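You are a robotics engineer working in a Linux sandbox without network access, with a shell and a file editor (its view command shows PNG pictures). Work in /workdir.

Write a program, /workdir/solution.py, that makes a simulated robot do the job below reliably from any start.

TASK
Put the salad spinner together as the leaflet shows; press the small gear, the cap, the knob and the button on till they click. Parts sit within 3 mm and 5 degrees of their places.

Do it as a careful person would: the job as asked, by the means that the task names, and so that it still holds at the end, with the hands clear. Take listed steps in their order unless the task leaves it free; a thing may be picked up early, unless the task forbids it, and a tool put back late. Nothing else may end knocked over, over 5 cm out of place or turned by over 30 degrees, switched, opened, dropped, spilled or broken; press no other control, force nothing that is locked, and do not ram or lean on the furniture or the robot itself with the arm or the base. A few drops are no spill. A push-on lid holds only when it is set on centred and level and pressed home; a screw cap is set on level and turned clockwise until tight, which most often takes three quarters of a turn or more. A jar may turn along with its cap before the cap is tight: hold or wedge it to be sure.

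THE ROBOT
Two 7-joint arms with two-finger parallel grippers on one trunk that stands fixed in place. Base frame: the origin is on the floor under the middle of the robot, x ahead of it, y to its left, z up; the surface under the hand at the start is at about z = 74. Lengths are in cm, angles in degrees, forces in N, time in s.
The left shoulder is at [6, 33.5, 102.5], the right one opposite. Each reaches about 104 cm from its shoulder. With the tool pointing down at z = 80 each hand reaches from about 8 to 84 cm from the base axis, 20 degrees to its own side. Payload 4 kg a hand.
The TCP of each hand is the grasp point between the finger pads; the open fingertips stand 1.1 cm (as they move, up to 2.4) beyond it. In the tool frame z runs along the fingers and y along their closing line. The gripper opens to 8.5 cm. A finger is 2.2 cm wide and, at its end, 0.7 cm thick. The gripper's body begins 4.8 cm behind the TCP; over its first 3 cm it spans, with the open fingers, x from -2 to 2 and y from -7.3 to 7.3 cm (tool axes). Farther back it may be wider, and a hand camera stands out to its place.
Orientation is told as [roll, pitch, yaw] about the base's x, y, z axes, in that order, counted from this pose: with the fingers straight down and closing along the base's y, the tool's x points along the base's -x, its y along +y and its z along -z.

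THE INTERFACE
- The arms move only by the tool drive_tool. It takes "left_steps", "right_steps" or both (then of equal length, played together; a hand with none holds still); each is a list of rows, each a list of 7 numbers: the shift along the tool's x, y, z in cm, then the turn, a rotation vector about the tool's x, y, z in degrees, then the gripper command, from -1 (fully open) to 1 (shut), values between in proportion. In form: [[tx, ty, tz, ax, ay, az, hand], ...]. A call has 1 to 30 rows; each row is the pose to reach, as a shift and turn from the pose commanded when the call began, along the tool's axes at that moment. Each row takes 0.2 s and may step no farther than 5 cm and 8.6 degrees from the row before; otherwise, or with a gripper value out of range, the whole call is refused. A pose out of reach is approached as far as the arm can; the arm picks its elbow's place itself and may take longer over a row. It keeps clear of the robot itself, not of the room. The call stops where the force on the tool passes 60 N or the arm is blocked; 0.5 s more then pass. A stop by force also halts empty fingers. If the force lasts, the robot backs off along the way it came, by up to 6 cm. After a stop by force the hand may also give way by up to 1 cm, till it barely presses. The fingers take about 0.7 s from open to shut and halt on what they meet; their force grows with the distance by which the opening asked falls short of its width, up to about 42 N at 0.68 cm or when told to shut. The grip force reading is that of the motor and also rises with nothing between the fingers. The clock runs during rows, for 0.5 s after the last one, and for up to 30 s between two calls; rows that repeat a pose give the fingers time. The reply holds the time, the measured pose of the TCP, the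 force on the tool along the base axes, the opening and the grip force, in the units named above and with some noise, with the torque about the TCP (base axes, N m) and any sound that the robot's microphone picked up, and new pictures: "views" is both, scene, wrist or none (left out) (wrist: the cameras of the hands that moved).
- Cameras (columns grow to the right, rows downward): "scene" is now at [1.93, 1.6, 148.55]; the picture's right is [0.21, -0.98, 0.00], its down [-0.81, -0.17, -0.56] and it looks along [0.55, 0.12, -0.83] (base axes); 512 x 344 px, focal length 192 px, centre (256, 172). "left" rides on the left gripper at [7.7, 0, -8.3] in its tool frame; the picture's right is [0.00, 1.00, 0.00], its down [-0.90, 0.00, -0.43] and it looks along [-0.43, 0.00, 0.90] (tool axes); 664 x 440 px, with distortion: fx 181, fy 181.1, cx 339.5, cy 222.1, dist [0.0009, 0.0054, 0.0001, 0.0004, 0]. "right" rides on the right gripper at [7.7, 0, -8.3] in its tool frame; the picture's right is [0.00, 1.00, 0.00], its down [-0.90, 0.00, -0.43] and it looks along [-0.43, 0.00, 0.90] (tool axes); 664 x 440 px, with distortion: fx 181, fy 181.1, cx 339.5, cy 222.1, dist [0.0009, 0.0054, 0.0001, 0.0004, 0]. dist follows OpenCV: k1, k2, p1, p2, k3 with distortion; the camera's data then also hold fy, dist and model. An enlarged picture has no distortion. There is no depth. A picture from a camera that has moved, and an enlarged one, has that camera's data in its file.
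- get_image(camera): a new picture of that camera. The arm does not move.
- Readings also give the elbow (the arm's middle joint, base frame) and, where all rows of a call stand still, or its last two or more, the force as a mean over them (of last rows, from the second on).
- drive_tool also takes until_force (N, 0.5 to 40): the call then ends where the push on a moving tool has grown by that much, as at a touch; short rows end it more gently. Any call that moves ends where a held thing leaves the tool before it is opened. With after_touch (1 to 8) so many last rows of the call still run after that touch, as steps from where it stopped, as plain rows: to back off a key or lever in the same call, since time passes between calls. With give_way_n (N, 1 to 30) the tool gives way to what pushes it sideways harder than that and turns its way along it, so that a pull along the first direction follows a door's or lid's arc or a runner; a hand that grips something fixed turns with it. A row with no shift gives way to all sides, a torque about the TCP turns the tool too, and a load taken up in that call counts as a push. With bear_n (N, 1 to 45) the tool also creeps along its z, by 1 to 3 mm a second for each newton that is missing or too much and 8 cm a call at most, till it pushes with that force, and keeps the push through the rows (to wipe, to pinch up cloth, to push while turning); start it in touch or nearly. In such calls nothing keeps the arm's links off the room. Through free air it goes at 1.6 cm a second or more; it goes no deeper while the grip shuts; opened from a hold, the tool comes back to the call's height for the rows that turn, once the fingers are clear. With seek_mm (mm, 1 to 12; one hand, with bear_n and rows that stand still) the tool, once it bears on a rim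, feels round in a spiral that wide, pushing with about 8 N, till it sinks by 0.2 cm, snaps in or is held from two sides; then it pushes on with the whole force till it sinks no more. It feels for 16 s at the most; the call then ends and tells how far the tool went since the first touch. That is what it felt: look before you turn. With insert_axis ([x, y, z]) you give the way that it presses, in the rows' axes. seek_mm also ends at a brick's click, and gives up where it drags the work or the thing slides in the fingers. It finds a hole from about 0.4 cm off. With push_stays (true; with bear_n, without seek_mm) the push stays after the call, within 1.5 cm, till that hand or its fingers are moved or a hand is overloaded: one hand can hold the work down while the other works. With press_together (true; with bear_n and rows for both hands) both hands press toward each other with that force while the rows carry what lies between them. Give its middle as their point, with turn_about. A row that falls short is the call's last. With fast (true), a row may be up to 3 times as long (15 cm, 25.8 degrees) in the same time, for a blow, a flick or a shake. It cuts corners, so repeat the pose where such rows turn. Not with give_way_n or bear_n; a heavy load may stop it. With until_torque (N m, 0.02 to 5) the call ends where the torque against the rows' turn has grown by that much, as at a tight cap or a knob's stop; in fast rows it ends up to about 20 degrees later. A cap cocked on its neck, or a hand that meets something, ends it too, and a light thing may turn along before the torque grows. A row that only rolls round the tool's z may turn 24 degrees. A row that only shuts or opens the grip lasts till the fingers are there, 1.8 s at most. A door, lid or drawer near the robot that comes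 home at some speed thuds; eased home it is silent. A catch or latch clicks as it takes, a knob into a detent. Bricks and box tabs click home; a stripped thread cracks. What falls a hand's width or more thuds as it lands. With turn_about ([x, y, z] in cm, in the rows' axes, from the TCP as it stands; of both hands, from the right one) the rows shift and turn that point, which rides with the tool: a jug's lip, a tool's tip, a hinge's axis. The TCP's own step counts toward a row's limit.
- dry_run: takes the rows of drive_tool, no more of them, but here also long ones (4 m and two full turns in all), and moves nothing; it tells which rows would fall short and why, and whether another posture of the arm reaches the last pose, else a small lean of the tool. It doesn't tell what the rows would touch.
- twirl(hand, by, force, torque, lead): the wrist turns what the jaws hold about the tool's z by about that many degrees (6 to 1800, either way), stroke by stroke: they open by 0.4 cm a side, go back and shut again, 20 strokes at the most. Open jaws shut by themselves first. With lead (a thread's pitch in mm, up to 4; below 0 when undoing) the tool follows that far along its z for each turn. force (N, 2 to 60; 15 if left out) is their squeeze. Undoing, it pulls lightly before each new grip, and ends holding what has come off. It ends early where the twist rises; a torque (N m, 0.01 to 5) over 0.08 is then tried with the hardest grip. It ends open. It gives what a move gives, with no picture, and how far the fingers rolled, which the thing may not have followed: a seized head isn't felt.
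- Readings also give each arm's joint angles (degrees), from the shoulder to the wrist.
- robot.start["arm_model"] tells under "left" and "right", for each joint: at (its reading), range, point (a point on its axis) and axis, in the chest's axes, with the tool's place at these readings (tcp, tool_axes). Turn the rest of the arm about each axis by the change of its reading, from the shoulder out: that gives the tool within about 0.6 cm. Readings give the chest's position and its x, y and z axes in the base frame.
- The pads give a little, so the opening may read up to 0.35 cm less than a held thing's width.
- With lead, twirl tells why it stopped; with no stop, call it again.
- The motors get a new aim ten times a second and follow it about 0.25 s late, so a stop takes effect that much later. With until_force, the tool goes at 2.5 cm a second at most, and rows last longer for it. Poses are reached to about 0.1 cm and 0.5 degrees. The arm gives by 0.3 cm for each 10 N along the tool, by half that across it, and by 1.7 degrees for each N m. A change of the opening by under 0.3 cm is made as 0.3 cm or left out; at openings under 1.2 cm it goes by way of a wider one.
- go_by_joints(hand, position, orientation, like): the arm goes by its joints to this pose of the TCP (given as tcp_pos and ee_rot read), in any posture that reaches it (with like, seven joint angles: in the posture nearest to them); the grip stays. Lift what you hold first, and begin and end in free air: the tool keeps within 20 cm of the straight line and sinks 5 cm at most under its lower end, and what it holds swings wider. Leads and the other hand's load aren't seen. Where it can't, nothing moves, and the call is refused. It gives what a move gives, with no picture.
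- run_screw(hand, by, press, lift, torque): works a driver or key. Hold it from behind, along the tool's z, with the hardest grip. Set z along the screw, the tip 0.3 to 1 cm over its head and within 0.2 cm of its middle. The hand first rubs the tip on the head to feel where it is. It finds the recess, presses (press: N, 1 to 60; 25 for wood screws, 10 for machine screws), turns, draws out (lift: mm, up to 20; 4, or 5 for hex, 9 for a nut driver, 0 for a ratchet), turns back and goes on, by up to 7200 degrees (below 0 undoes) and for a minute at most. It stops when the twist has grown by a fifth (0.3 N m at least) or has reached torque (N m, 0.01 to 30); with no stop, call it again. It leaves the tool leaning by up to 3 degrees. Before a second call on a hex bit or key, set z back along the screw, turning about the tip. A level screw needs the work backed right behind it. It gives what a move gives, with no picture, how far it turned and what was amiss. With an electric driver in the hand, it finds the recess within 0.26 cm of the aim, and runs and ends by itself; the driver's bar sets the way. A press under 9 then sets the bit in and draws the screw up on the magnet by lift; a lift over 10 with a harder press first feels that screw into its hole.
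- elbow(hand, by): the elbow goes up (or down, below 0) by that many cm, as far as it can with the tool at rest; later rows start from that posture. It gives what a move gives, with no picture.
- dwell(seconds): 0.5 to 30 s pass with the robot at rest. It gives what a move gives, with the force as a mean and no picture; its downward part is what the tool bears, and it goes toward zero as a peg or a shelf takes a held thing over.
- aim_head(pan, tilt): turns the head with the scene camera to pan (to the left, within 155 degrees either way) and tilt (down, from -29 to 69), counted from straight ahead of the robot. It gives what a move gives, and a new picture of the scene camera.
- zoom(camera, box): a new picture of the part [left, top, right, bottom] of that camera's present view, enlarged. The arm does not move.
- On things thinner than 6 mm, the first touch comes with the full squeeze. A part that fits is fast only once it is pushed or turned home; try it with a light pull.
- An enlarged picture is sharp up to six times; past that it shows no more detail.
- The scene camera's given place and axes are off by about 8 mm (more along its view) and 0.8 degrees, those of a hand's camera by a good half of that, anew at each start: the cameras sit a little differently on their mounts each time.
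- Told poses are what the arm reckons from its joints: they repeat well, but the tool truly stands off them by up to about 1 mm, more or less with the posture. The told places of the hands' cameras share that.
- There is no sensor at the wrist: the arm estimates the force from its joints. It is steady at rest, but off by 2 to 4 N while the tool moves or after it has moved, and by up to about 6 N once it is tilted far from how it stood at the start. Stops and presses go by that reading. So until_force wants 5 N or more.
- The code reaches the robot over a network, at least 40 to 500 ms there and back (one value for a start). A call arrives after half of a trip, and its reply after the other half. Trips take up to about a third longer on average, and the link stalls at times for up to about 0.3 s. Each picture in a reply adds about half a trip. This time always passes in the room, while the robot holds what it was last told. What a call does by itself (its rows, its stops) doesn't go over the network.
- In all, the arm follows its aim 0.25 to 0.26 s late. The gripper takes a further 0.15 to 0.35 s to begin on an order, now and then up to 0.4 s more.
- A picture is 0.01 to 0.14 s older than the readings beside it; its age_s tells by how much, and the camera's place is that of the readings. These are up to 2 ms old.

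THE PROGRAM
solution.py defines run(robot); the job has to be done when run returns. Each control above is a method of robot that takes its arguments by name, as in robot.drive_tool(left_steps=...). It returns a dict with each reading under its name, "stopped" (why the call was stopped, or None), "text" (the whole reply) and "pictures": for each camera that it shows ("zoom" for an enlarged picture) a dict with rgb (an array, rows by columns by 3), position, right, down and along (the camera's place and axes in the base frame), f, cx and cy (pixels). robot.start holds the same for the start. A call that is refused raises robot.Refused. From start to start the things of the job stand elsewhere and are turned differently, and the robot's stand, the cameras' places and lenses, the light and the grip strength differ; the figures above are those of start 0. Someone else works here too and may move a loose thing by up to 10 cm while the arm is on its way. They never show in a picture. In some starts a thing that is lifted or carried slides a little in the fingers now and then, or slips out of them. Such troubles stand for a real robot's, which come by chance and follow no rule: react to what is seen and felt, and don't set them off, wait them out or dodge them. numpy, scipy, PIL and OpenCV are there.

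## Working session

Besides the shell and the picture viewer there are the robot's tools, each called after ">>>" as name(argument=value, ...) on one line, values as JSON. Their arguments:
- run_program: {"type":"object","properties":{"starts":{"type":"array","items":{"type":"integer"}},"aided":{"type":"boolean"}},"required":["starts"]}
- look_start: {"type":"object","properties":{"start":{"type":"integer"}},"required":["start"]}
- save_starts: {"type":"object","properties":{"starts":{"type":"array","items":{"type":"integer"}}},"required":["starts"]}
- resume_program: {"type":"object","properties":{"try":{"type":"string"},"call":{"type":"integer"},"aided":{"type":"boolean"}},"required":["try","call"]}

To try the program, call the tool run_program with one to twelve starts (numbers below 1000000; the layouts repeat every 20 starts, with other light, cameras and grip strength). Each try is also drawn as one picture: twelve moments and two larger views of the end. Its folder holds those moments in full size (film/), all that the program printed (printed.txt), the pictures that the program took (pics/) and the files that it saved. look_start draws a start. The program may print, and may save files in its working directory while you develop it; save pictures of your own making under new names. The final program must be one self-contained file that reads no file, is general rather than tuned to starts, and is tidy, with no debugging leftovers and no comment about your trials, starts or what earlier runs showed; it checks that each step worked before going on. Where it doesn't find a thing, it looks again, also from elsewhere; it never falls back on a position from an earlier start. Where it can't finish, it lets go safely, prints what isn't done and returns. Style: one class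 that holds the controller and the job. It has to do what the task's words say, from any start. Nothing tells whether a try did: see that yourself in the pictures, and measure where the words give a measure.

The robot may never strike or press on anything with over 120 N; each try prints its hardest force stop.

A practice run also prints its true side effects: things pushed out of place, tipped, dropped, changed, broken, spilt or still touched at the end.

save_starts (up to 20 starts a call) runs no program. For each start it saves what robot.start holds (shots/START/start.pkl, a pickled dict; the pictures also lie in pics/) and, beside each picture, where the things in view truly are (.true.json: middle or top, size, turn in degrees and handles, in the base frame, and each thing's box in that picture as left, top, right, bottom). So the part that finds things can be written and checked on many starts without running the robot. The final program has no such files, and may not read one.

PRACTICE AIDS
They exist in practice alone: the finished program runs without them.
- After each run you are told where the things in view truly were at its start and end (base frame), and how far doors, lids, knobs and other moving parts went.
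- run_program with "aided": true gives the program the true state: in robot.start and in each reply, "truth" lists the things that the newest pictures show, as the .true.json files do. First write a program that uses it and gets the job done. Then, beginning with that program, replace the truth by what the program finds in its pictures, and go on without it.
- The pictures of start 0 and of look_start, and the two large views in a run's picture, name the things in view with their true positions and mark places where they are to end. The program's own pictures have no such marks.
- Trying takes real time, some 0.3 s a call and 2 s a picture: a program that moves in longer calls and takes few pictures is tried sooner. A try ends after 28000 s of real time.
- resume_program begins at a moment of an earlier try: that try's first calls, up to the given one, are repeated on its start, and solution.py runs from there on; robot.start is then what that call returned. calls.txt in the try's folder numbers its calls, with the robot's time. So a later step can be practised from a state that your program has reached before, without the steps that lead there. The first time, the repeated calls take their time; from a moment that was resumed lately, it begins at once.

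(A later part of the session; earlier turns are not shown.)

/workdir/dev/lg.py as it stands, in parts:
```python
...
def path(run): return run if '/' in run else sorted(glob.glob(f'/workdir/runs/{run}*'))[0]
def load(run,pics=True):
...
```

```bash
cd /workdir; cat dev/tr.sh dev/mv.py dev/lk.py dev/inj_m.py dev/rec.py dev/dbg.py; ls runs/022_start302 | head; grep -n "" runs/022_start302/trace.txt | awk -F: '$1>0' | wc -l
```

```text
#!/bin/bash
# tr.sh run-prefix [grep pattern]
for d in /workdir/runs/$1*; do echo "== $(basename $d)"; grep -E "${2:-.}" $d/trace.txt | cut -c1-${W:-210}; done
import sys,lg,numpy as np
run,a,b=sys.argv[1],int(sys.argv[2]),int(sys.argv[3]); names=sys.argv[4:]; last={}
for n,name,kw,r in lg.load(run,pics=False):
    if 'left_tcp_pos' in r:
        h=kw.get('hand') or ('left' if 'left_steps' in kw else 'right'); L=(h[0],r[h+'_tcp_pos'],r[h+'_force'],r[h+'_gripper_width'],r.get('heard') or '',(r.get('stopped') or '')[30:60])
    for t in r.get('truth',[]):
        k=t['name']
        if any(x in k for x in names):
            c=np.r_[t['centre'],t['tilt']/10]
            if k in last and np.abs(c-last[k]).max()>.35 and a<=n<=b: print(n,name[:5],k,t['centre'],'t',t['tilt'],'y',t['yaw'],L)
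            if k not in last or np.abs(c-last[k]).max()>.35: last[k]=c
import sys,lg,numpy as np
run,a,b=sys.argv[1],int(sys.argv[2]),int(sys.argv[3])
for n,name,kw,r in lg.load(run,pics=False):
    if a<=n<=b and 'left_tcp_pos' in r:
        h=kw.get('hand') or ('left' if 'left_steps' in kw else 'right')
        t=r['text']; i=t.find('out of reach')
        print(n,name[:5],len(kw.get(h+'_steps',[])),kw.get('until_force',''),r[h+'_tcp_pos'],r[h+'_ee_rot'],'F',r[h+'_force'],'J',np.round(r[h+'_joint angles']).astype(int).tolist(),'el',np.round(r[h+'_elbow']).astype(int).tolist(),(r.get('stopped') or '')[:50],t[i+50:i+130].split('\n')[0] if i>0 else '')
_INJ=('lid','small gear','large gear','knob')
_D=D
class D(_D):
    _done=None
    def travel(s,tool,*a,**k):
        if s._done is None: s._done=set(); s._rng=np.random.default_rng(int(abs(s.robot.start['left_tcp_pos'][0]*1000+s.robot.start['right_tcp_pos'][1]*77)))
        caller=__import__('sys')._getframe(1).f_code.co_name
        if s.held and caller=='set_on' and s.held.name in _INJ and s.held.name not in s._done:
            s._done.add(s.held.name)
            goal=pose_of(s.hand,tool); path=between([s.pose(),*s.route(s.pose(),goal)],1.6,7.5)
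            n=int(len(path)*s._rng.uniform(0.45,1.0)); s.go(*path[:n+1],within=1.0,step=1.6)
            w=s.opening(); s.set_opening(w+1.0); s.set_opening(0)
            _p('INJECT',s.held.name,compose(s.tool(),s.held.frame).p.round(1),'spinner',s.where['bowl'].p.round(1))
            raise RuntimeError('injected drop')
        return super().travel(tool,*a,**k)
import pickle as _pk
class _Rec:
    """Development only: logs every call and reply."""
    def __init__(s,robot):
        s._r=robot; s.start=robot.start; s.Refused=robot.Refused; s._f=open('log.pkl','wb'); s._n=0; s._T={}; s._tt={}
        s._dump('start',{},robot.start)
    def _dump(s,name,kw,r):
        for t in r.get('truth',[]): s._T[t['name']]=t
        if 'pictures' in r:
            r={**r,'pictures':{k:{**p,'rgb':cv2.imencode('.jpg',p['rgb'],[1,97,cv2.IMWRITE_JPEG_SAMPLING_FACTOR,cv2.IMWRITE_JPEG_SAMPLING_FACTOR_444])[1]} for k,p in r['pictures'].items()}}
        _pk.dump((s._n,name,kw,r),s._f); s._f.flush()
    def __getattr__(s,name):
        def f(**kw):
            import time; t=time.time(); r=getattr(s._r,name)(**kw); s._tt[name]=s._tt.get(name,0)+time.time()-t
            s._n+=1
            s._dump(name,kw,r)
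            return r
        return f
import time as _t, traceback as _tb
TN={'bowl':'spinner bowl','basket':'spinner basket','cover':'basket cover','lid':'spinner lid','small gear':'small gear','large gear':'large gear','cap':'gear cap','knob':'crank knob','button':'brake button'}
_LOG=open('trace.txt','w'); _J=[None]
def _p(*a): print(_J[0].robot._n,_J[0].hand[0],*a,file=_LOG,flush=True)
def _truth(name,frame):
    t=_J[0].robot._T.get(TN[name])
    return '' if not t else f" err {(middle_of(name,frame)-t['centre']).round(2)} T{t['tilt']}"
def _sh(name,f):
    return f"{name} {f.frame.p.round(2)} t{tilt_of(f.frame):.1f} y{azimuth(f.frame.R[:,0]):.0f} sup {f.support:.2f} {f.confirmed:.0f}/{f.expected} st{f.strain:.2f}"+_truth(name,f.frame)
_depth=[0]
def _wrapfit(fn):
    def g(views,name,*a,**k):
        _depth[0]+=1
        try: f=fn(views,name,*a,**k)
        finally: _depth[0]-=1
        if not _depth[0]: _p(fn.__name__,_sh(name,f),'' if f.mount is None else f"mount {np.degrees(f.mount[:3]).round(2)} {f.mount[3:].round(2)}")
        return f
    return g
_ee=either_end
def either_end(views,name,guess,others,lead=0.0):
    a,b=(refine(views,name,f,others) for f in (guess,frame_about(name,middle_of(name,guess),-guess.R[:,2])))
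    _p('  ends %s %.2f'%(name,(merit(a)-merit(b))/max(a.expected,1)))
    return b if merit(b)>merit(a)+lead*a.expected else a
fit_large=_wrapfit(fit_large); search_pose=_wrapfit(search_pose); either_end=_wrapfit(either_end)
_snd=is_sound
def is_sound(fit,*a):
    r=_snd(fit,*a)
    if __import__('sys')._getframe(1).f_code.co_name=='measure_base': _p('  base sound',r,f"{fit.support:.2f} {fit.confirmed:.0f}/{fit.expected}",fit.frame.p.round(2))
    return r
_fs=fit_shape
def fit_shape(*a,**k):
    f=_fs(*a,**k)
    if __import__('sys')._getframe(1).f_code.co_name=='check_spinner': _p(f"  spinner {f.support:.2f}/{f.expected}",(f.frame.p-a[2].p).round(2))
    return f
class D(SpinnerJob):
    def fit_here(s,name,guess,*a,**k):
        f=super().fit_here(name,guess,*a,**k); _p('held' if s.held else 'here',_sh(name,f),'d',((f.frame.p-guess.p)@s.tool().R).round(2),'w',s.opening()); return f
    def feel(s,pose,*a,**k):
        d=super().feel(pose,*a,**k); _p('feel left %.2f'%d,'F',s.reading[s.hand+'_force'],s.reading.get('heard') or ''); return d
    def push(s,sh):
        super().push(sh); s._pf=getattr(s,'_pf',[])+[f"{s.upward_force():.0f}"+('*' if s.reading.get('heard') else '')]
    def press(s,name):
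        s._pf=[]
        try: super().press(name)
        finally: _p('press',name,' '.join(s._pf))
    def choose(s,name):
        t=_t.time(); n=s.robot._n; G,goal,d=super().choose(name); g=G.tool
        _p('plan',name,'seat' if d else f'stage t{tilt_of(goal):.0f}','pick',pose_of(s.hand,compose(s.where[name],g)).round(0),'put',pose_of(s.hand,compose(goal,g)).round(0),'tips',(g.p+g.R[:,2]*tip_depth(G.width)).round(2),f'p{G.pitch} h{G.hold:.2f} o{G.opening-G.width:.1f}',f'{_t.time()-t:.1f}s',s.robot._n-n,'dry'); return G,goal,d
    def survey(s):
        f=super().survey(); _p('survey',' '.join(f"{n[:5]}:{len(v)}"+(f"/{np.linalg.norm((v[0].p-s.robot._T[TN[n]]['centre'])[:2]):.1f}" if v and TN[n] in s.robot._T else '') for n,v in f.items()),'leaf',s.leaflet[:,0].min(initial=999).round()); return f
    def places_in(s,view,name,point):
        f=super().places_in(view,name,point); _p('scan',name,[x.p.round(1).tolist() for x in f],s.robot._T.get(TN[name],{}).get('centre','')); return f
    def bring(s,name):
        _p('STEP',name,'t',s.reading['t']); return super().bring(name)
    def recover(s):
        if __import__('sys').exc_info()[0]: _p('MISHAP',_tb.format_exc().strip().split('\n')[-1][:200],'@',[f.name for f in _tb.extract_tb(__import__('sys').exc_info()[2])][1:],s.reading[s.hand+'_joint angles'])
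        super().recover()
    def is_seated(s,name,*a,**k):
        o=s.where[name].p-s.seat(name).p
        if np.linalg.norm(o)<3: _p('seated?',name,o.round(2),'tilt %.1f'%tilt_of(s.where[name]))
        return super().is_seated(name,*a,**k)
def run(robot):
    j=D(_Rec(robot)); _J[0]=j; t=_t.time()
    try: j.run()
    except Exception: _p(_tb.format_exc()); print('CRASH',_tb.format_exc()[-600:])
    _p('end',f'{_t.time()-t:.0f}s','robot t',j.reading['t'],{k:round(v) for k,v in j.robot._tt.items()})
calls.txt
film
film.png
log.pkl
pics
printed.txt
solution.py
trace.txt
271
```

```bash
cd /workdir; awk '$1>=366 || $1!~/^[0-9]+$/' runs/022_start302/trace.txt | cut -c1-220 | head -70; cd dev; python3 mv.py 022_start302 360 700 'spinner lid' 'small gear' 'spinner bowl' | cut -c1-220 | head -30
```

```text
366 l here small gear [58.15 32.25 73.97] t0.0 y0 sup 0.82 87/106 st0.00 err [ 0.05 -0.15  0.02] T0 d [0.03 0.04 0.  ] w 3.28
371 l feel left 0.12 F [1.3, -0.3, 1.1] 
375 l held small gear [55.57 12.72 88.8 ] t0.3 y-53 sup 0.83 67/81 st0.00 err [ 0.07 -0.08 -0.05] T0 d [-0.04 -0.09  0.01] w 1.88
376 l   spinner 0.84/405 [-0.03  0.01  0.02]
378 l feel left 2.60 F [0.4, 1.2, 0.6] 
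379 l feel left 1.01 F [0.6, 0.3, 1.2] 
380 l MISHAP RuntimeError: the small gear slipped out @ ['bring', 'bring', 'set_on', 'check_grip'] [-3.6, 46.5, -50.6, 78.5, 36.4, 71.8, 63.6]
384 l STEP small gear t 952.9
390 l   ends small gear 0.72
390 l search_pose small gear [55.34 12.94 85.67] t162.7 y-111 sup 0.16 10/14 st0.01 err [ 1.74  8.24 -1.33] T100 
390 l   ends small gear 0.93
390 l search_pose small gear [55.43 12.62 85.98] t151.5 y-106 sup 0.19 7/18 st0.02 err [ 1.72  8.28 -0.94] T100 
392 l scan small gear [[72.2, 9.1, 74.0], [72.0, 3.1, 74.0], [72.4, 17.8, 74.0]] [53.9, 4.8, 86.0]
397 l   ends small gear -0.01
397 l search_pose small gear [71.47  8.05 74.6 ] t67.3 y6 sup 0.38 34/80 st0.00 err [ 18.54   3.23 -11.  ] T100 
397 l   ends small gear -0.02
397 l search_pose small gear [71.89  9.44 75.54] t67.6 y6 sup 0.42 41/89 st0.00 err [ 18.96   4.62 -10.06] T100 
402 l   ends small gear 0.13
402 l search_pose small gear [74.04  3.24 75.79] t121.8 y-175 sup 0.36 33/69 st0.02 err [ 19.25  -1.56 -10.76] T100 
402 l   ends small gear 0.12
402 l search_pose small gear [74.08  3.28 75.73] t121.8 y-175 sup 0.33 33/72 st0.01 err [ 19.29  -1.52 -10.83] T100 
407 l   ends small gear 0.10
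407 l search_pose small gear [69.98 18.54 75.32] t68.2 y3 sup 0.53 50/94 st0.00 err [ 17.06  13.72 -10.29] T100 
407 l   ends small gear -0.04
407 l search_pose small gear [71.86 17.89 76.08] t68.2 y5 sup 0.46 41/88 st0.00 err [18.94 13.07 -9.53] T100 
412 l survey lid:2/11.2 cover:0 baske:3/33.9 bowl:3/64.0 knob:2/1.6 butto:1/1.8 cap:1/1.4 large:1/1.7 small:3/12.2 leaf 74.0
415 l scan small gear [[72.4, 9.2, 74.0], [72.1, 3.0, 74.0], [73.1, 17.5, 74.0], [53.9, 5.0, 84.9]] [53.9, 4.8, 86.0]
421 l   ends small gear 0.10
421 l search_pose small gear [55.02  4.55 86.41] t108.4 y156 sup 0.46 36/68 st0.02 err [ 0.13 -0.15  0.08] T100 
421 l   ends small gear 0.16
421 l search_pose small gear [54.99  4.75 86.17] t100.5 y-142 sup 0.63 51/79 st0.01 err [ 0.06 -0.08 -0.02] T100 
424 l plan small gear stage t90 pick [ 55.   5.  88.  -0. -14. 182.] put [ 41.  33.  77.  -0. -25.  41.] tips [-0.56 -0.07  0.9 ] p-115 h0.80 o0.7 4.7s 3 dry
428 l here small gear [55.01  4.75 86.19] t100.1 y-142 sup 0.78 61/78 st0.00 err [ 0.08 -0.06  0.01] T100 d [ 0.02  0.   -0.02] w 3.28
430 l feel left 0.05 F [0.5, -2.7, 1.9] 
436 l held small gear [41.37 33.27 77.56] t94.1 y105 sup 0.55 32/58 st0.00 err [ 0.32  0.1  -0.31] T91 d [ 0.16 -0.15  0.6 ] w 2.36
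438 l feel left 1.47 F [-0.9, 1.7, -0.2] 
443 l STEP small gear t 1096.5
449 l   ends small gear -0.02
449 l either_end small gear [41.22 33.23 76.14] t99.1 y82 sup 0.09 15/142 st0.01 err [ 2.57 -3.76  0.88] T100 
449 l   ends small gear 0.37
449 l search_pose small gear [38.41 37.55 75.17] t99.9 y158 sup 0.82 99/120 st0.02 err [ 0.04 -0.1  -0.11] T100 
452 l plan small gear stage t20 pick [ 41.  38.  77.   0. -15. 183.] put [60. 39. 77.  0. 65. 95.] tips [ 0.55 -0.04  2.05] p85 h0.85 o1.2 4.5s 3 dry
456 l here small gear [38.41 37.54 75.22] t100.4 y159 sup 0.89 91/103 st0.00 err [ 0.04 -0.11 -0.06] T100 d [-0.02  0.   -0.05] w 3.12
461 l feel left 0.06 F [0.1, -0.2, 0.3] 
467 l held small gear [60.02 38.54 77.31] t21.7 y-80 sup 0.85 59/70 st0.00 err [ 0.05 -0.14 -0.01] T22 d [-0.17 -0.01 -0.09] w 1.84
469 l feel left 0.87 F [-0.1, -1.9, 1.4] 
474 l STEP small gear t 1172.5
480 l   ends small gear -0.13
480 l either_end small gear [60.02 37.68 76.45] t164.9 y8 sup 0.11 11/97 st0.01 err [ 0.07 -0.75  0.44] T0 
480 l   ends small gear 0.52
480 l search_pose small gear [60.09 38.64 73.96] t0.4 y0 sup 0.82 117/141 st0.01 err [ 0.09 -0.05  0.01] T0 
481 l plan small gear seat pick [ 60.  39.  77.   0.   0. 120.] put [55. 13. 88.  0.  0. 67.] tips [0.   0.   0.95] p0 h0.95 o1.2 0.8s 1 dry
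485 l   base sound False 0.20 184/891 [54.26 13.14 84.17]
485 l MISHAP RuntimeError: the spinner is no longer where it was @ ['bring', 'bring', 'measure_base'] [10.9, 53.8, -42.0, 35.7, 32.8, 97.4, 78.6]
487 l STEP small gear t 1206.9
493 l fit_large lid [53.81 13.21 83.33] t2.2 y149 sup 0.27 208/766 st0.01 err [  7.85 -13.96   4.28] T40 
498 r scan lid [[68.0, 13.5, 83.8]] [45.9, 27.2, 81.0]
502 r fit_large lid [68.26 14.11 82.83] t2.0 y-105 sup 0.17 130/689 st0.01 err [ 22.42 -13.07   3.78] T40 
507 r survey lid:1/7.4 cover:1/10.9 baske:3/33.5 bowl:3/63.9 knob:2/1.6 butto:1/1.8 cap:1/1.4 large:1/1.7 small:3/56.0 leaf 74.0
510 l scan lid [[47.7, 27.6, 83.8]] [45.9, 27.2, 81.0]
514 l fit_large lid [47.26 26.48 82.47] t3.2 y45 sup 0.12 88/714 st0.00 err [ 1.32 -0.82  3.42] T40 
517 l scan lid [[51.7, 22.3, 83.8], [73.6, 15.1, 83.8]] [45.9, 27.2, 81.0]
521 l fit_large lid [52.52 21.96 83.17] t5.1 y118 sup 0.14 107/742 st0.00 err [ 6.46 -5.17  4.11] T40 
526 r scan lid [[45.4, 24.5, 83.8]] [45.9, 27.2, 81.0]
531 r fit_large lid [45.9  22.96 84.38] t1.3 y-39 sup 0.16 130/772 st0.00 err [ 0.01 -4.2   5.33] T40 
534 r scan lid [] [45.9, 27.2, 81.0]
536 r scan lid [] [45.9, 27.2, 81.0]
541 l scan lid [[54.6, 39.5, 83.8], [50.3, 30.3, 83.8]] [45.9, 27.2, 81.0]
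546 l fit_large lid [55.28 39.77 83.12] t1.8 y94 sup 0.12 94/738 st0.00 err [ 9.39 12.63  4.07] T40 
550 l fit_large lid [49.46 30.36 82.72] t4.7 y-159 sup 0.13 95/726 st0.00 err [3.72 3.16 3.67] T40 
373 drive small gear [58.1, 32.4, 78.1] t 0 y -140.0 ('l', [58.14, 32.31, 80.37], [1.1, -1.0, -1.0], 1.88, '', '')
374 drive small gear [55.5, 12.8, 89.9] t 0 y 167.0 ('l', [55.49, 12.71, 92.21], [0.7, 1.8, -1.0], 1.88, '', '')
377 drive small gear [54.1, 9.4, 86.4] t 73 y 149.0 ('l', [55.39, 12.73, 90.38], [0.8, 1.1, 0.7], 0.32, '', '')
378 drive small gear [53.9, 4.8, 86.0] t 100 y -91.0 ('l', [55.4, 12.72, 90.39], [0.4, 1.2, 0.6], 0.0, '', 'the held thing left the tool; ')
431 drive spinner bowl [53.8, 13.3, 79.3] t 0 y -87.0 ('l', [54.86, 4.8, 87.77], [1.1, -1.4, 0.7], 2.48, '', '')
431 drive spinner lid [53.8, 13.1, 86.2] t 3 y -37.0 ('l', [54.86, 4.8, 87.77], [1.1, -1.4, 0.7], 2.48, '', '')
432 drive spinner lid [53.6, 13.0, 88.9] t 2 y -36.0 ('l', [54.78, 4.73, 90.71], [1.3, -2.4, -1.0], 2.48, '', '')
432 drive small gear [53.8, 4.9, 89.0] t 99 y -91.0 ('l', [54.78, 4.73, 90.71], [1.3, -2.4, -1.0], 2.48, '', '')
433 drive spinner lid [49.2, 28.2, 81.1] t 41 y -158.0 ('l', [42.78, 30.09, 82.8], [-1.2, 0.4, 1.5], 2.36, '', '')
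433 drive small gear [43.2, 31.0, 80.8] t 92 y 158.0 ('l', [42.78, 30.09, 82.8], [-1.2, 0.4, 1.5], 2.36, '', '')
434 drive small gear [41.8, 33.9, 79.8] t 91 y 142.0 ('l', [41.17, 33.11, 81.72], [0.0, -0.4, 1.0], 2.36, '', '')
435 drive small gear [41.8, 33.9, 77.8] t 91 y 142.0 ('l', [41.11, 33.16, 79.77], [1.5, 0.4, 1.3], 2.36, '', '')
437 drive small gear [41.6, 34.0, 77.9] t 87 y 138.0 ('l', [40.8, 33.14, 79.81], [0.2, -0.3, 1.1], 2.36, '', '')
438 drive spinner lid [46.5, 27.5, 81.4] t 44 y -157.0 ('l', [40.8, 33.13, 77.9], [-0.9, 1.7, -0.2], 2.36, '', ' the force on the tool changed')
438 drive small gear [41.6, 33.9, 76.0] t 88 y 137.0 ('l', [40.8, 33.13, 77.9], [-0.9, 1.7, -0.2], 2.36, '', ' the force on the tool changed')
440 drive small gear [40.9, 33.9, 75.1] t 100 y 136.0 ('l', [40.81, 33.11, 78.06], [-0.5, 1.6, -0.7], 3.72, '', '')
441 drive spinner lid [45.9, 27.2, 81.0] t 40 y -160.0 ('l', [39.67, 32.3, 80.62], [-0.7, 0.9, -0.4], 3.72, '', '')
441 drive small gear [39.4, 37.6, 75.1] t 100 y -74.0 ('l', [39.67, 32.3, 80.62], [-0.7, 0.9, -0.4], 3.72, '', '')
463 drive small gear [39.4, 37.6, 78.1] t 101 y -73.0 ('l', [41.02, 37.66, 79.67], [0.6, -1.3, -3.0], 1.88, '', '')
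464 drive small gear [58.4, 38.4, 80.5] t 29 y 141.0 ('l', [58.28, 39.19, 82.46], [0.5, -2.1, -0.5], 1.84, '', '')
465 drive small gear [60.0, 38.3, 80.6] t 21 y 132.0 ('l', [59.88, 39.41, 82.41], [0.0, -1.2, -2.0], 1.84, '', '')
466 drive small gear [60.0, 38.3, 78.3] t 22 y 132.0 ('l', [59.98, 39.39, 80.22], [1.0, -0.9, 0.3], 1.84, '', '')
468 drive small gear [60.0, 38.2, 77.9] t 21 y 132.0 ('l', [59.91, 39.33, 79.79], [0.7, -0.6, -0.7], 1.84, '', '')
469 drive small gear [60.0, 38.1, 75.4] t 20 y 132.0 ('l', [59.95, 39.28, 77.24], [-0.1, -1.9, 1.4], 1.84, '', ' the force on the tool changed')
471 drive small gear [60.0, 38.7, 75.0] t 0 y 119.0 ('l', [59.94, 39.27, 77.35], [-0.2, -1.7, 0.3], 3.24, '', '')
```

```bash
cd /workdir; python3 - <<'E'
import glob,re,collections
st=collections.defaultdict(list)
for f in sorted(glob.glob('runs/01[5-9]*/trace.txt')+glob.glob('runs/02*/trace.txt')):
    L=open(f).read().split('\n'); step=None
    for i,l in enumerate(L):
        if ' STEP ' in l: step=l.split('STEP ')[1].split(' t ')[0]
        if 'feel left' in l and ' spinner ' in L[i-1]:
            st[step].append(float(l.split('feel left ')[1].split()[0]))
for k,v in st.items(): print(k,sorted(v))
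E
grep -n "no way" runs/022_start300/trace.txt | head -3; tail -30 runs/022_start300/trace.txt | cut -c1-200; cat dev/t15.py | head -50
```

```text
basket [0.52, 0.53, 0.53, 0.53, 0.54, 0.54, 0.55, 0.55, 0.55, 0.55, 0.55, 0.55, 0.56, 0.56, 0.56, 0.56, 0.56, 0.56, 0.56, 0.57, 0.57, 0.58, 0.58, 0.58, 0.59, 0.59, 0.59, 0.59, 0.59, 0.59, 0.6, 0.61, 0.61, 0.62]
cover [0.39, 0.42, 0.42, 0.44, 0.44, 0.45, 0.45, 0.46, 0.46, 0.47, 0.48, 0.48, 0.48, 0.49, 0.49, 0.5, 0.5, 0.5, 0.5, 0.51, 0.51, 0.52, 0.52, 0.52, 0.52, 0.52, 0.52, 0.52, 0.54, 0.54, 0.54, 0.55, 0.61, 0.62, 3.77, 3.8, 3.8, 3.83]
lid [0.08, 0.38, 0.39, 0.4, 0.4, 0.42, 0.44, 0.44, 0.44, 0.44, 0.45, 0.45, 0.45, 0.46, 0.46, 0.46, 0.46, 0.46, 0.46, 0.47, 0.47, 0.47, 0.47, 0.48, 0.48, 0.48, 0.49, 0.49, 0.49, 0.5, 0.51, 0.51, 0.54]
small gear [0.53, 0.61, 0.61, 0.62, 0.63, 0.64, 0.64, 0.64, 0.64, 0.64, 0.65, 0.66, 0.66, 0.66, 0.67, 0.68, 0.68, 0.68, 0.68, 0.68, 0.7, 0.71, 0.71, 0.71, 0.73, 0.74, 1.57, 1.66, 1.7, 1.72, 2.6]
large gear [0.46, 0.47, 0.48, 0.49, 0.49, 0.49, 0.49, 0.5, 0.5, 0.5, 0.51, 0.51, 0.52, 0.52, 0.52, 0.52, 0.52, 0.53, 0.53, 0.53, 0.54, 0.55, 0.55, 0.55, 0.57, 0.59, 0.59, 0.63]
cap [0.6, 0.62, 0.62, 0.63, 0.63, 0.63, 0.64, 0.65, 0.66, 0.66, 0.66, 0.67, 0.67, 0.68, 0.68, 0.7, 0.72, 0.76, 1.14, 1.18, 1.2, 1.2, 1.21, 1.21, 1.25, 1.29, 1.31]
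knob [0.6, 0.6, 0.6, 0.62, 0.62, 0.62, 0.63, 0.63, 0.64, 0.65, 0.65, 0.65, 0.65, 0.65, 0.67, 0.67, 0.68, 0.69, 0.7, 0.71, 0.71, 1.71, 1.73, 1.74, 1.8, 1.8, 1.92, 2.01]
button [0.4, 0.47, 0.5, 0.53, 0.55, 0.57, 0.57, 0.58, 0.58, 0.59, 0.6, 0.61, 0.61, 0.62, 0.63, 0.63, 0.63, 0.65, 0.65, 0.67, 0.69, 0.83, 0.88, 0.9, 0.94, 0.94, 0.94, 1.04, 1.06, 1.06, 1.1, 1.1, 1.13, 1.13, 1.16, 1.16, 1.17, 1.2, 1.2, 1.27, 1.3, 1.39, 1.6]
96:206 l MISHAP RuntimeError: there is no way to take the lid @ ['bring', 'bring', 'choose', 'choose'] [6.1, 51.1, -45.1, 57.2, 33.9, 82.8, 78.4]
133:296 r MISHAP RuntimeError: there is no way to take the small gear @ ['bring', 'bring', 'choose', 'choose'] [11.7, 53.2, -50.7, 56.3, 37.8, 84.7, 77.4]
141:306 l MISHAP RuntimeError: there is no way to take the small gear @ ['bring', 'bring', 'choose', 'choose'] [-0.5, 47.3, -44.8, 65.7, 31.8, 78.7, 77.6]
282 r STEP small gear t 645.7
287 r   ends small gear 0.21
287 r search_pose small gear [50.24 -7.52 74.28] t102.6 y160 sup 0.21 21/72 st0.00 err [  3.06 -12.99  -1.05] T100 
287 r   ends small gear 0.08
287 r search_pose small gear [49.27 -3.21 75.51] t78.4 y-3 sup 0.21 28/93 st0.02 err [ 1.01 -9.64  0.62] T100 
289 r scan small gear [[47.8, 5.0, 74.0], [75.6, -8.1, 74.0], [75.8, 1.1, 74.0]] [48.2, 5.4, 75.1]
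294 r   ends small gear 0.51
294 r search_pose small gear [48.04  6.45 75.24] t100.3 y1 sup 0.64 67/85 st0.02 err [-0.15  0.02 -0.05] T100 
296 r MISHAP RuntimeError: there is no way to take the small gear @ ['bring', 'bring', 'choose', 'choose'] [11.7, 53.2, -50.7, 56.3, 37.8, 84.7, 77.4]
298 r STEP small gear t 691.8
304 l   ends small gear 0.36
304 l either_end small gear [48.19  6.37 75.2 ] t99.7 y0 sup 0.63 77/111 st0.01 err [-0.01 -0.07 -0.08] T100 
304 l   ends small gear 0.33
304 l search_pose small gear [48.19  6.37 75.2 ] t99.7 y0 sup 0.63 77/111 st0.01 err [-0.01 -0.07 -0.08] T100 
304 l   ends small gear 0.33
304 l search_pose small gear [48.19  6.37 75.2 ] t99.7 y0 sup 0.63 77/111 st0.01 err [-0.01 -0.07 -0.08] T100 
306 l MISHAP RuntimeError: there is no way to take the small gear @ ['bring', 'bring', 'choose', 'choose'] [-0.5, 47.3, -44.8, 65.7, 31.8, 78.7, 77.6]
308 l STEP small gear t 725.8
314 l   ends small gear 0.48
314 l either_end small gear [48.18  6.37 75.26] t100.0 y1 sup 0.74 104/129 st0.03 err [-0.02 -0.07 -0.02] T100 
316 l MISHAP RuntimeError: there is no way to take the small gear @ ['bring', 'bring', 'choose', 'choose'] [-4.3, 50.3, -55.5, 66.1, 40.1, 81.9, 72.5]
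318 l STEP small gear t 757.0
323 r   ends small gear 0.31
323 r either_end small gear [48.06  6.45 75.16] t97.3 y-0 sup 0.54 63/96 st0.01 err [-0.14  0.01 -0.08] T100 
323 r   ends small gear 0.27
323 r search_pose small gear [47.95  6.51 75.52] t105.9 y3 sup 0.45 54/95 st0.01 err [-0.21  0.1   0.13] T100 
323 r   ends small gear 0.50
323 r search_pose small gear [48.03  6.47 75.29] t100.1 y1 sup 0.85 83/94 st0.01 err [-0.17  0.04  0.  ] T100 
326 r MISHAP RuntimeError: there is no way to take the small gear @ ['bring', 'bring', 'choose', 'choose'] [12.7, 52.3, -48.0, 56.6, 36.4, 84.2, 77.6]
328 r end 668s robot t 788.8 {'drive_tool': 492, 'go_by_joints': 29, 'aim_head': 2, 'zoom': 77, 'dry_run': 4}
exec(open('t14.py').read().split("if __name__")[0])
W=stack(47.7,-7.6,180); W['cap']=upright(42.66,-7.66,86.8)
p=np.array([26.25,-34.75,74.95]); ax=unit(np.array([27.83,-34.2,75.39])-p)
W['knob']=Frame(turn_onto(UP,ax),p)
W['button']=lie('button',26.7,-30.55,90,-177)
for name in ('knob','button'):
  for hand in SIDE:
    j=F(hand,W,list(W)[:6],[(42,-28),(48,-30),(36,-20),(50,-40)]); t=time.time()
    try:
        g,goal,seat=j.choose(name); T=compose(W[name],g.tool)
        print(name,hand,g[1:],pose_of(hand,T).round(1),'tips',place(T,[0,0,tip_depth(g.width)]).round(2),'gap',hand_gap(T,g.opening,j.obstacles(name)),tilt_of(goal),time.time()-t)
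    except RuntimeError as e: print(name,hand,e,time.time()-t)
  del W[name]
```

```bash
cd /workdir; cat dev/t14.py; sed -n 85,100p runs/022_start300/trace.txt | cut -c1-200; grep "fit_large lid\|fit_large bowl" runs/022_start300/trace.txt | tail -3 | cut -c1-200; cat runs/022_start300/printed.txt | head -40
```

```text
import glob,time
exec(''.join(open(f).read() for f in sorted(glob.glob('/workdir/src/[a-y]_*.py'))))
class F(SpinnerJob):
    def __init__(s,hand,where,built,spots):
        s.hand=hand; s.where=where; s.built=built; s.held=None; s.leaflet=np.zeros((0,3)); s.floor={}; s.bumps=[]; s.attempt=0; s.step=None; s.mishaps=Counter(); s.sp=spots; s.measured=set(where); s.lens={h:SimpleNamespace(eye=np.array([7.7,0,-8.3]),axes=np.array([[0,1,0],[-.9,0,-.43],[-.43,0,.9]]),f=181,centre=np.array([339.5,222]),size=np.array([664.,440])) for h in SIDE}
    def opening(s): return 3.0
    def can_follow(s,t): return True
    def free_spots(s,n): return [np.array([*p,74.]) for p in s.sp]
def lie(name,x,y,tilt,az,floor=74):
    f=frame_about(name,np.array([x,y,76.]),heading(az)*np.sin(np.radians(tilt))+UP*np.cos(np.radians(tilt))); return moved(f,UP*(floor-lowest_point(name,f)))
def stack(x,y,yaw):
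    W={'bowl':upright(x,y,74),'basket':upright(x,y,75),'cover':upright(x,y,83.05),'lid':upright(x,y,83.8,yaw)}
    W['large gear']=upright(*place(W['lid'],[5,0,1.1]),yaw-60); return W
if __name__=='__main__':
  for name,tilt in (('cap',180),('button',180),('knob',180),('small gear',180),('small gear',99),('cap',90),('button',90),('knob',90)):
    for az in ((0,) if tilt==180 else (0,90,180,270)):
        W=stack(58,5,-100); W[name]=lie(name,38,-20,tilt,az); j=F('right',W,list(W)[:5],[(55,-20),(50,-14),(48,-28)]); out=[]; t=time.time()
        for i in range(4):
            try: g,goal,seat=j.choose(name)
            except RuntimeError: out.append('NONE'); break
            out.append(f"p{g.pitch} h{g.hold:.2f} sl{angle_between(compose(W[name],g.tool).R[:,2],-UP):.0f}>"+('seat' if seat else f't{tilt_of(goal):.0f}'))
            if seat: break
            c=middle_of(name,goal); W[name]=lie(name,c[0],c[1],0 if tilt_of(goal)<45 else 99 if name=='small gear' else 90,azimuth(goal.R[:,2]))
        print(name,tilt,az,out,f'{time.time()-t:.0f}s')
186 r fit_large lid [54.81 -6.81 77.05] t44.8 y-77 sup 0.21 156/678 st0.00 err [-4.94 -0.54 -2.87] T42 
188 r scan lid [[60.0, -5.6, 74.0], [50.3, -8.8, 74.0]] [59.4, -7.6, 81.3]
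190 r scan lid [[59.3, -4.6, 74.0], [49.8, -8.5, 74.0]] [59.4, -7.6, 81.3]
192 r scan lid [] [59.4, -7.6, 81.3]
197 l scan lid [[92.7, 35.1, 74.0]] [59.4, -7.6, 81.3]
199 l scan lid [[59.9, -7.0, 74.0], [53.5, -15.1, 74.0]] [59.4, -7.6, 81.3]
204 l fit_large lid [ 51.66 -15.54  73.45] t0.8 y98 sup 0.12 96/685 st0.00 err [-7.73 -7.97 -5.9 ] T42 
204 l   ends lid 0.38
204 l search_pose lid [59.2  -6.29 79.76] t42.0 y2 sup 0.76 400/466 st0.01 err [ 0.04  0.03 -0.09] T42 
204 l fit_large lid [59.2  -6.29 79.76] t42.0 y12 sup 0.74 510/630 st0.01 err [ 0.03  0.03 -0.09] T42 
204 l fit_large lid [59.59 -8.28 82.04] t136.8 y-5 sup 0.60 128/204 st0.03 err [-0.04  0.63 -0.68] T42 
206 l MISHAP RuntimeError: there is no way to take the lid @ ['bring', 'bring', 'choose', 'choose'] [6.1, 51.1, -45.1, 57.2, 33.9, 82.8, 78.4]
208 l STEP lid t 486.6
213 r fit_large lid [59.06 -6.22 79.82] t42.1 y12 sup 0.84 624/731 st0.01 err [-0.11  0.09 -0.03] T42 
214 r plan lid seat pick [ 64.  -8.  83.  -0.  42. -80.] put [  61.    5.   88.    0.    0. -111.] tips [5.   0.   1.35] p0 h1.50 o1.2 1.0s 1 dry
219 r   base sound True 0.88 257/283 [56.77  6.94 83.15]
204 l fit_large lid [59.59 -8.28 82.04] t136.8 y-5 sup 0.60 128/204 st0.03 err [-0.04  0.63 -0.68] T42 
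213 r fit_large lid [59.06 -6.22 79.82] t42.1 y12 sup 0.84 624/731 st0.01 err [-0.11  0.09 -0.03] T42 
243 r fit_large lid [56.83  6.94 83.84] t0.0 y-18 sup 0.86 746/849 st0.01 err [-0.07  0.04 -0.01] T0 
Trying again: injected drop
Trying again: there is no way to take the lid
Trying again: injected drop
Trying again: there is no way to take the small gear
Trying again: there is no way to take the small gear
Trying again: there is no way to take the small gear
Trying again: there is no way to take the small gear
Not done: small gear, large gear, cap, knob, button
```

```bash
cd /workdir/dev; cat lg.py; cat > drops.py <<'E'
import sys,glob,os,lg,numpy as np,re
TN={'bowl':'spinner bowl','basket':'spinner basket','cover':'basket cover','lid':'spinner lid','small gear':'small gear','large gear':'large gear','cap':'gear cap','knob':'crank knob','button':'brake button'}
for pre in sys.argv[1:]:
  for d in sorted(glob.glob(f'/workdir/runs/{pre}*')):
    run=os.path.basename(d)
    if not os.path.exists(d+'/trace.txt'): continue
    ev=[];step=None
    for l in open(d+'/trace.txt'):
        if ' STEP ' in l: step=l.split('STEP ')[1].split(' t ')[0]
        if 'MISHAP' in l and ('slipped' in l or 'left the tool' in l or 'injected' in l): ev.append((int(l.split()[0]),step,'inj' if 'injected' in l else 'nat'))
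    if not ev: continue
    T={};out=[]
    for n,name,kw,r in lg.load(run,pics=False):
        for t in r.get('truth',[]): T[t['name']]=t
        for m,s,k in ev:
            if n==m+9 and s:
                t=T[TN[s]]; b=T['spinner bowl']['centre']
                out.append(f"{k}:{s} t{t['tilt']} z{t['centre'][2]:.0f} r{np.hypot(t['centre'][0]-b[0],t['centre'][1]-b[1]):.0f}")
    print(run[:3],run[9:],' | '.join(out))
E
timeout 550 python3 drops.py 014 015 016 017 018 019 022
```

```text
import pickle,glob,cv2
def path(run): return run if '/' in run else sorted(glob.glob(f'/workdir/runs/{run}*'))[0]
def load(run,pics=True):
    out=[]
    with open(path(run)+'/log.pkl','rb') as f:
        while True:
            try: out.append(pickle.load(f))
            except (EOFError,pickle.UnpicklingError): break
            for p in out[-1][3].get('pictures',{}).values():
                if pics and p['rgb'].ndim<3: p['rgb']=cv2.imdecode(p['rgb'],1)
    return out
014 110 nat:cover t0 z75 r16
015 108 nat:cover t0 z75 r23 | nat:cover t0 z75 r23 | nat:button t180 z75 r21 | nat:button t0 z75 r23
016 103 nat:cover t0 z75 r24 | nat:cap t0 z5 r37
017 103 nat:large gear t0 z75 r21
017 115 nat:knob t135 z76 r28
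017 118 nat:button t0 z76 r25
018 300 inj:small gear t180 z86 r4 | inj:large gear t0 z76 r17 | inj:cap t180 z86 r5 | inj:knob t45 z87 r2
018 301 nat:small gear t100 z75 r11 | inj:small gear t0 z86 r7 | inj:large gear t6 z76 r17 | inj:cap t0 z75 r17 | inj:knob t0 z76 r11 | nat:button t0 z76 r32
018 302 inj:small gear t0 z75 r15 | inj:large gear t17 z76 r17 | inj:cap t0 z88 r5 | inj:knob t90 z86 r7
018 304 inj:small gear t180 z86 r4 | inj:large gear t0 z75 r15 | inj:cap t0 z86 r4 | inj:knob t90 z86 r7 | inj:button t90 z75 r18
019 305 inj:basket t0 z80 r17 | inj:cover t0 z75 r16 | inj:lid t42 z81 r15 | inj:knob t0 z76 r22
019 306 inj:basket t0 z80 r28 | inj:cover t0 z75 r16 | inj:lid t0 z76 r19 | inj:knob t0 z76 r14
019 307 nat:basket t0 z80 r23 | inj:cover t0 z75 r18 | inj:lid t12 z86 r8
019 308 inj:basket t0 z80 r18 | inj:cover t0 z75 r16 | nat:cover t0 z75 r16 | inj:lid t40 z81 r16 | nat:small gear t0 z75 r15
022 300 inj:lid t42 z81 r15 | inj:small gear t100 z75 r9
022 302 inj:lid t0 z76 r19 | inj:small gear t100 z75 r15 | nat:small gear t180 z75 r22 | nat:small gear t100 z86 r8
022 307 inj:lid t0 z76 r18
022 308 inj:lid t40 z81 r16 | inj:small gear t100 z75 r14 | inj:large gear t0 z75 r15 | inj:knob t0 z88 r7
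022 309 inj:lid t0 z76 r22 | inj:small gear t100 z86 r3 | nat:large gear t0 z76 r38 | inj:large gear t18 z87 r4 | nat:knob t90 z75 r32 | nat:knob t90 z75 r15 | nat:knob t90 z75 r14
022 310 inj:lid t34 z80 r18 | inj:small gear t180 z75 r14 | inj:large gear t0 z75 r17 | inj:knob t0 z87 r4
```

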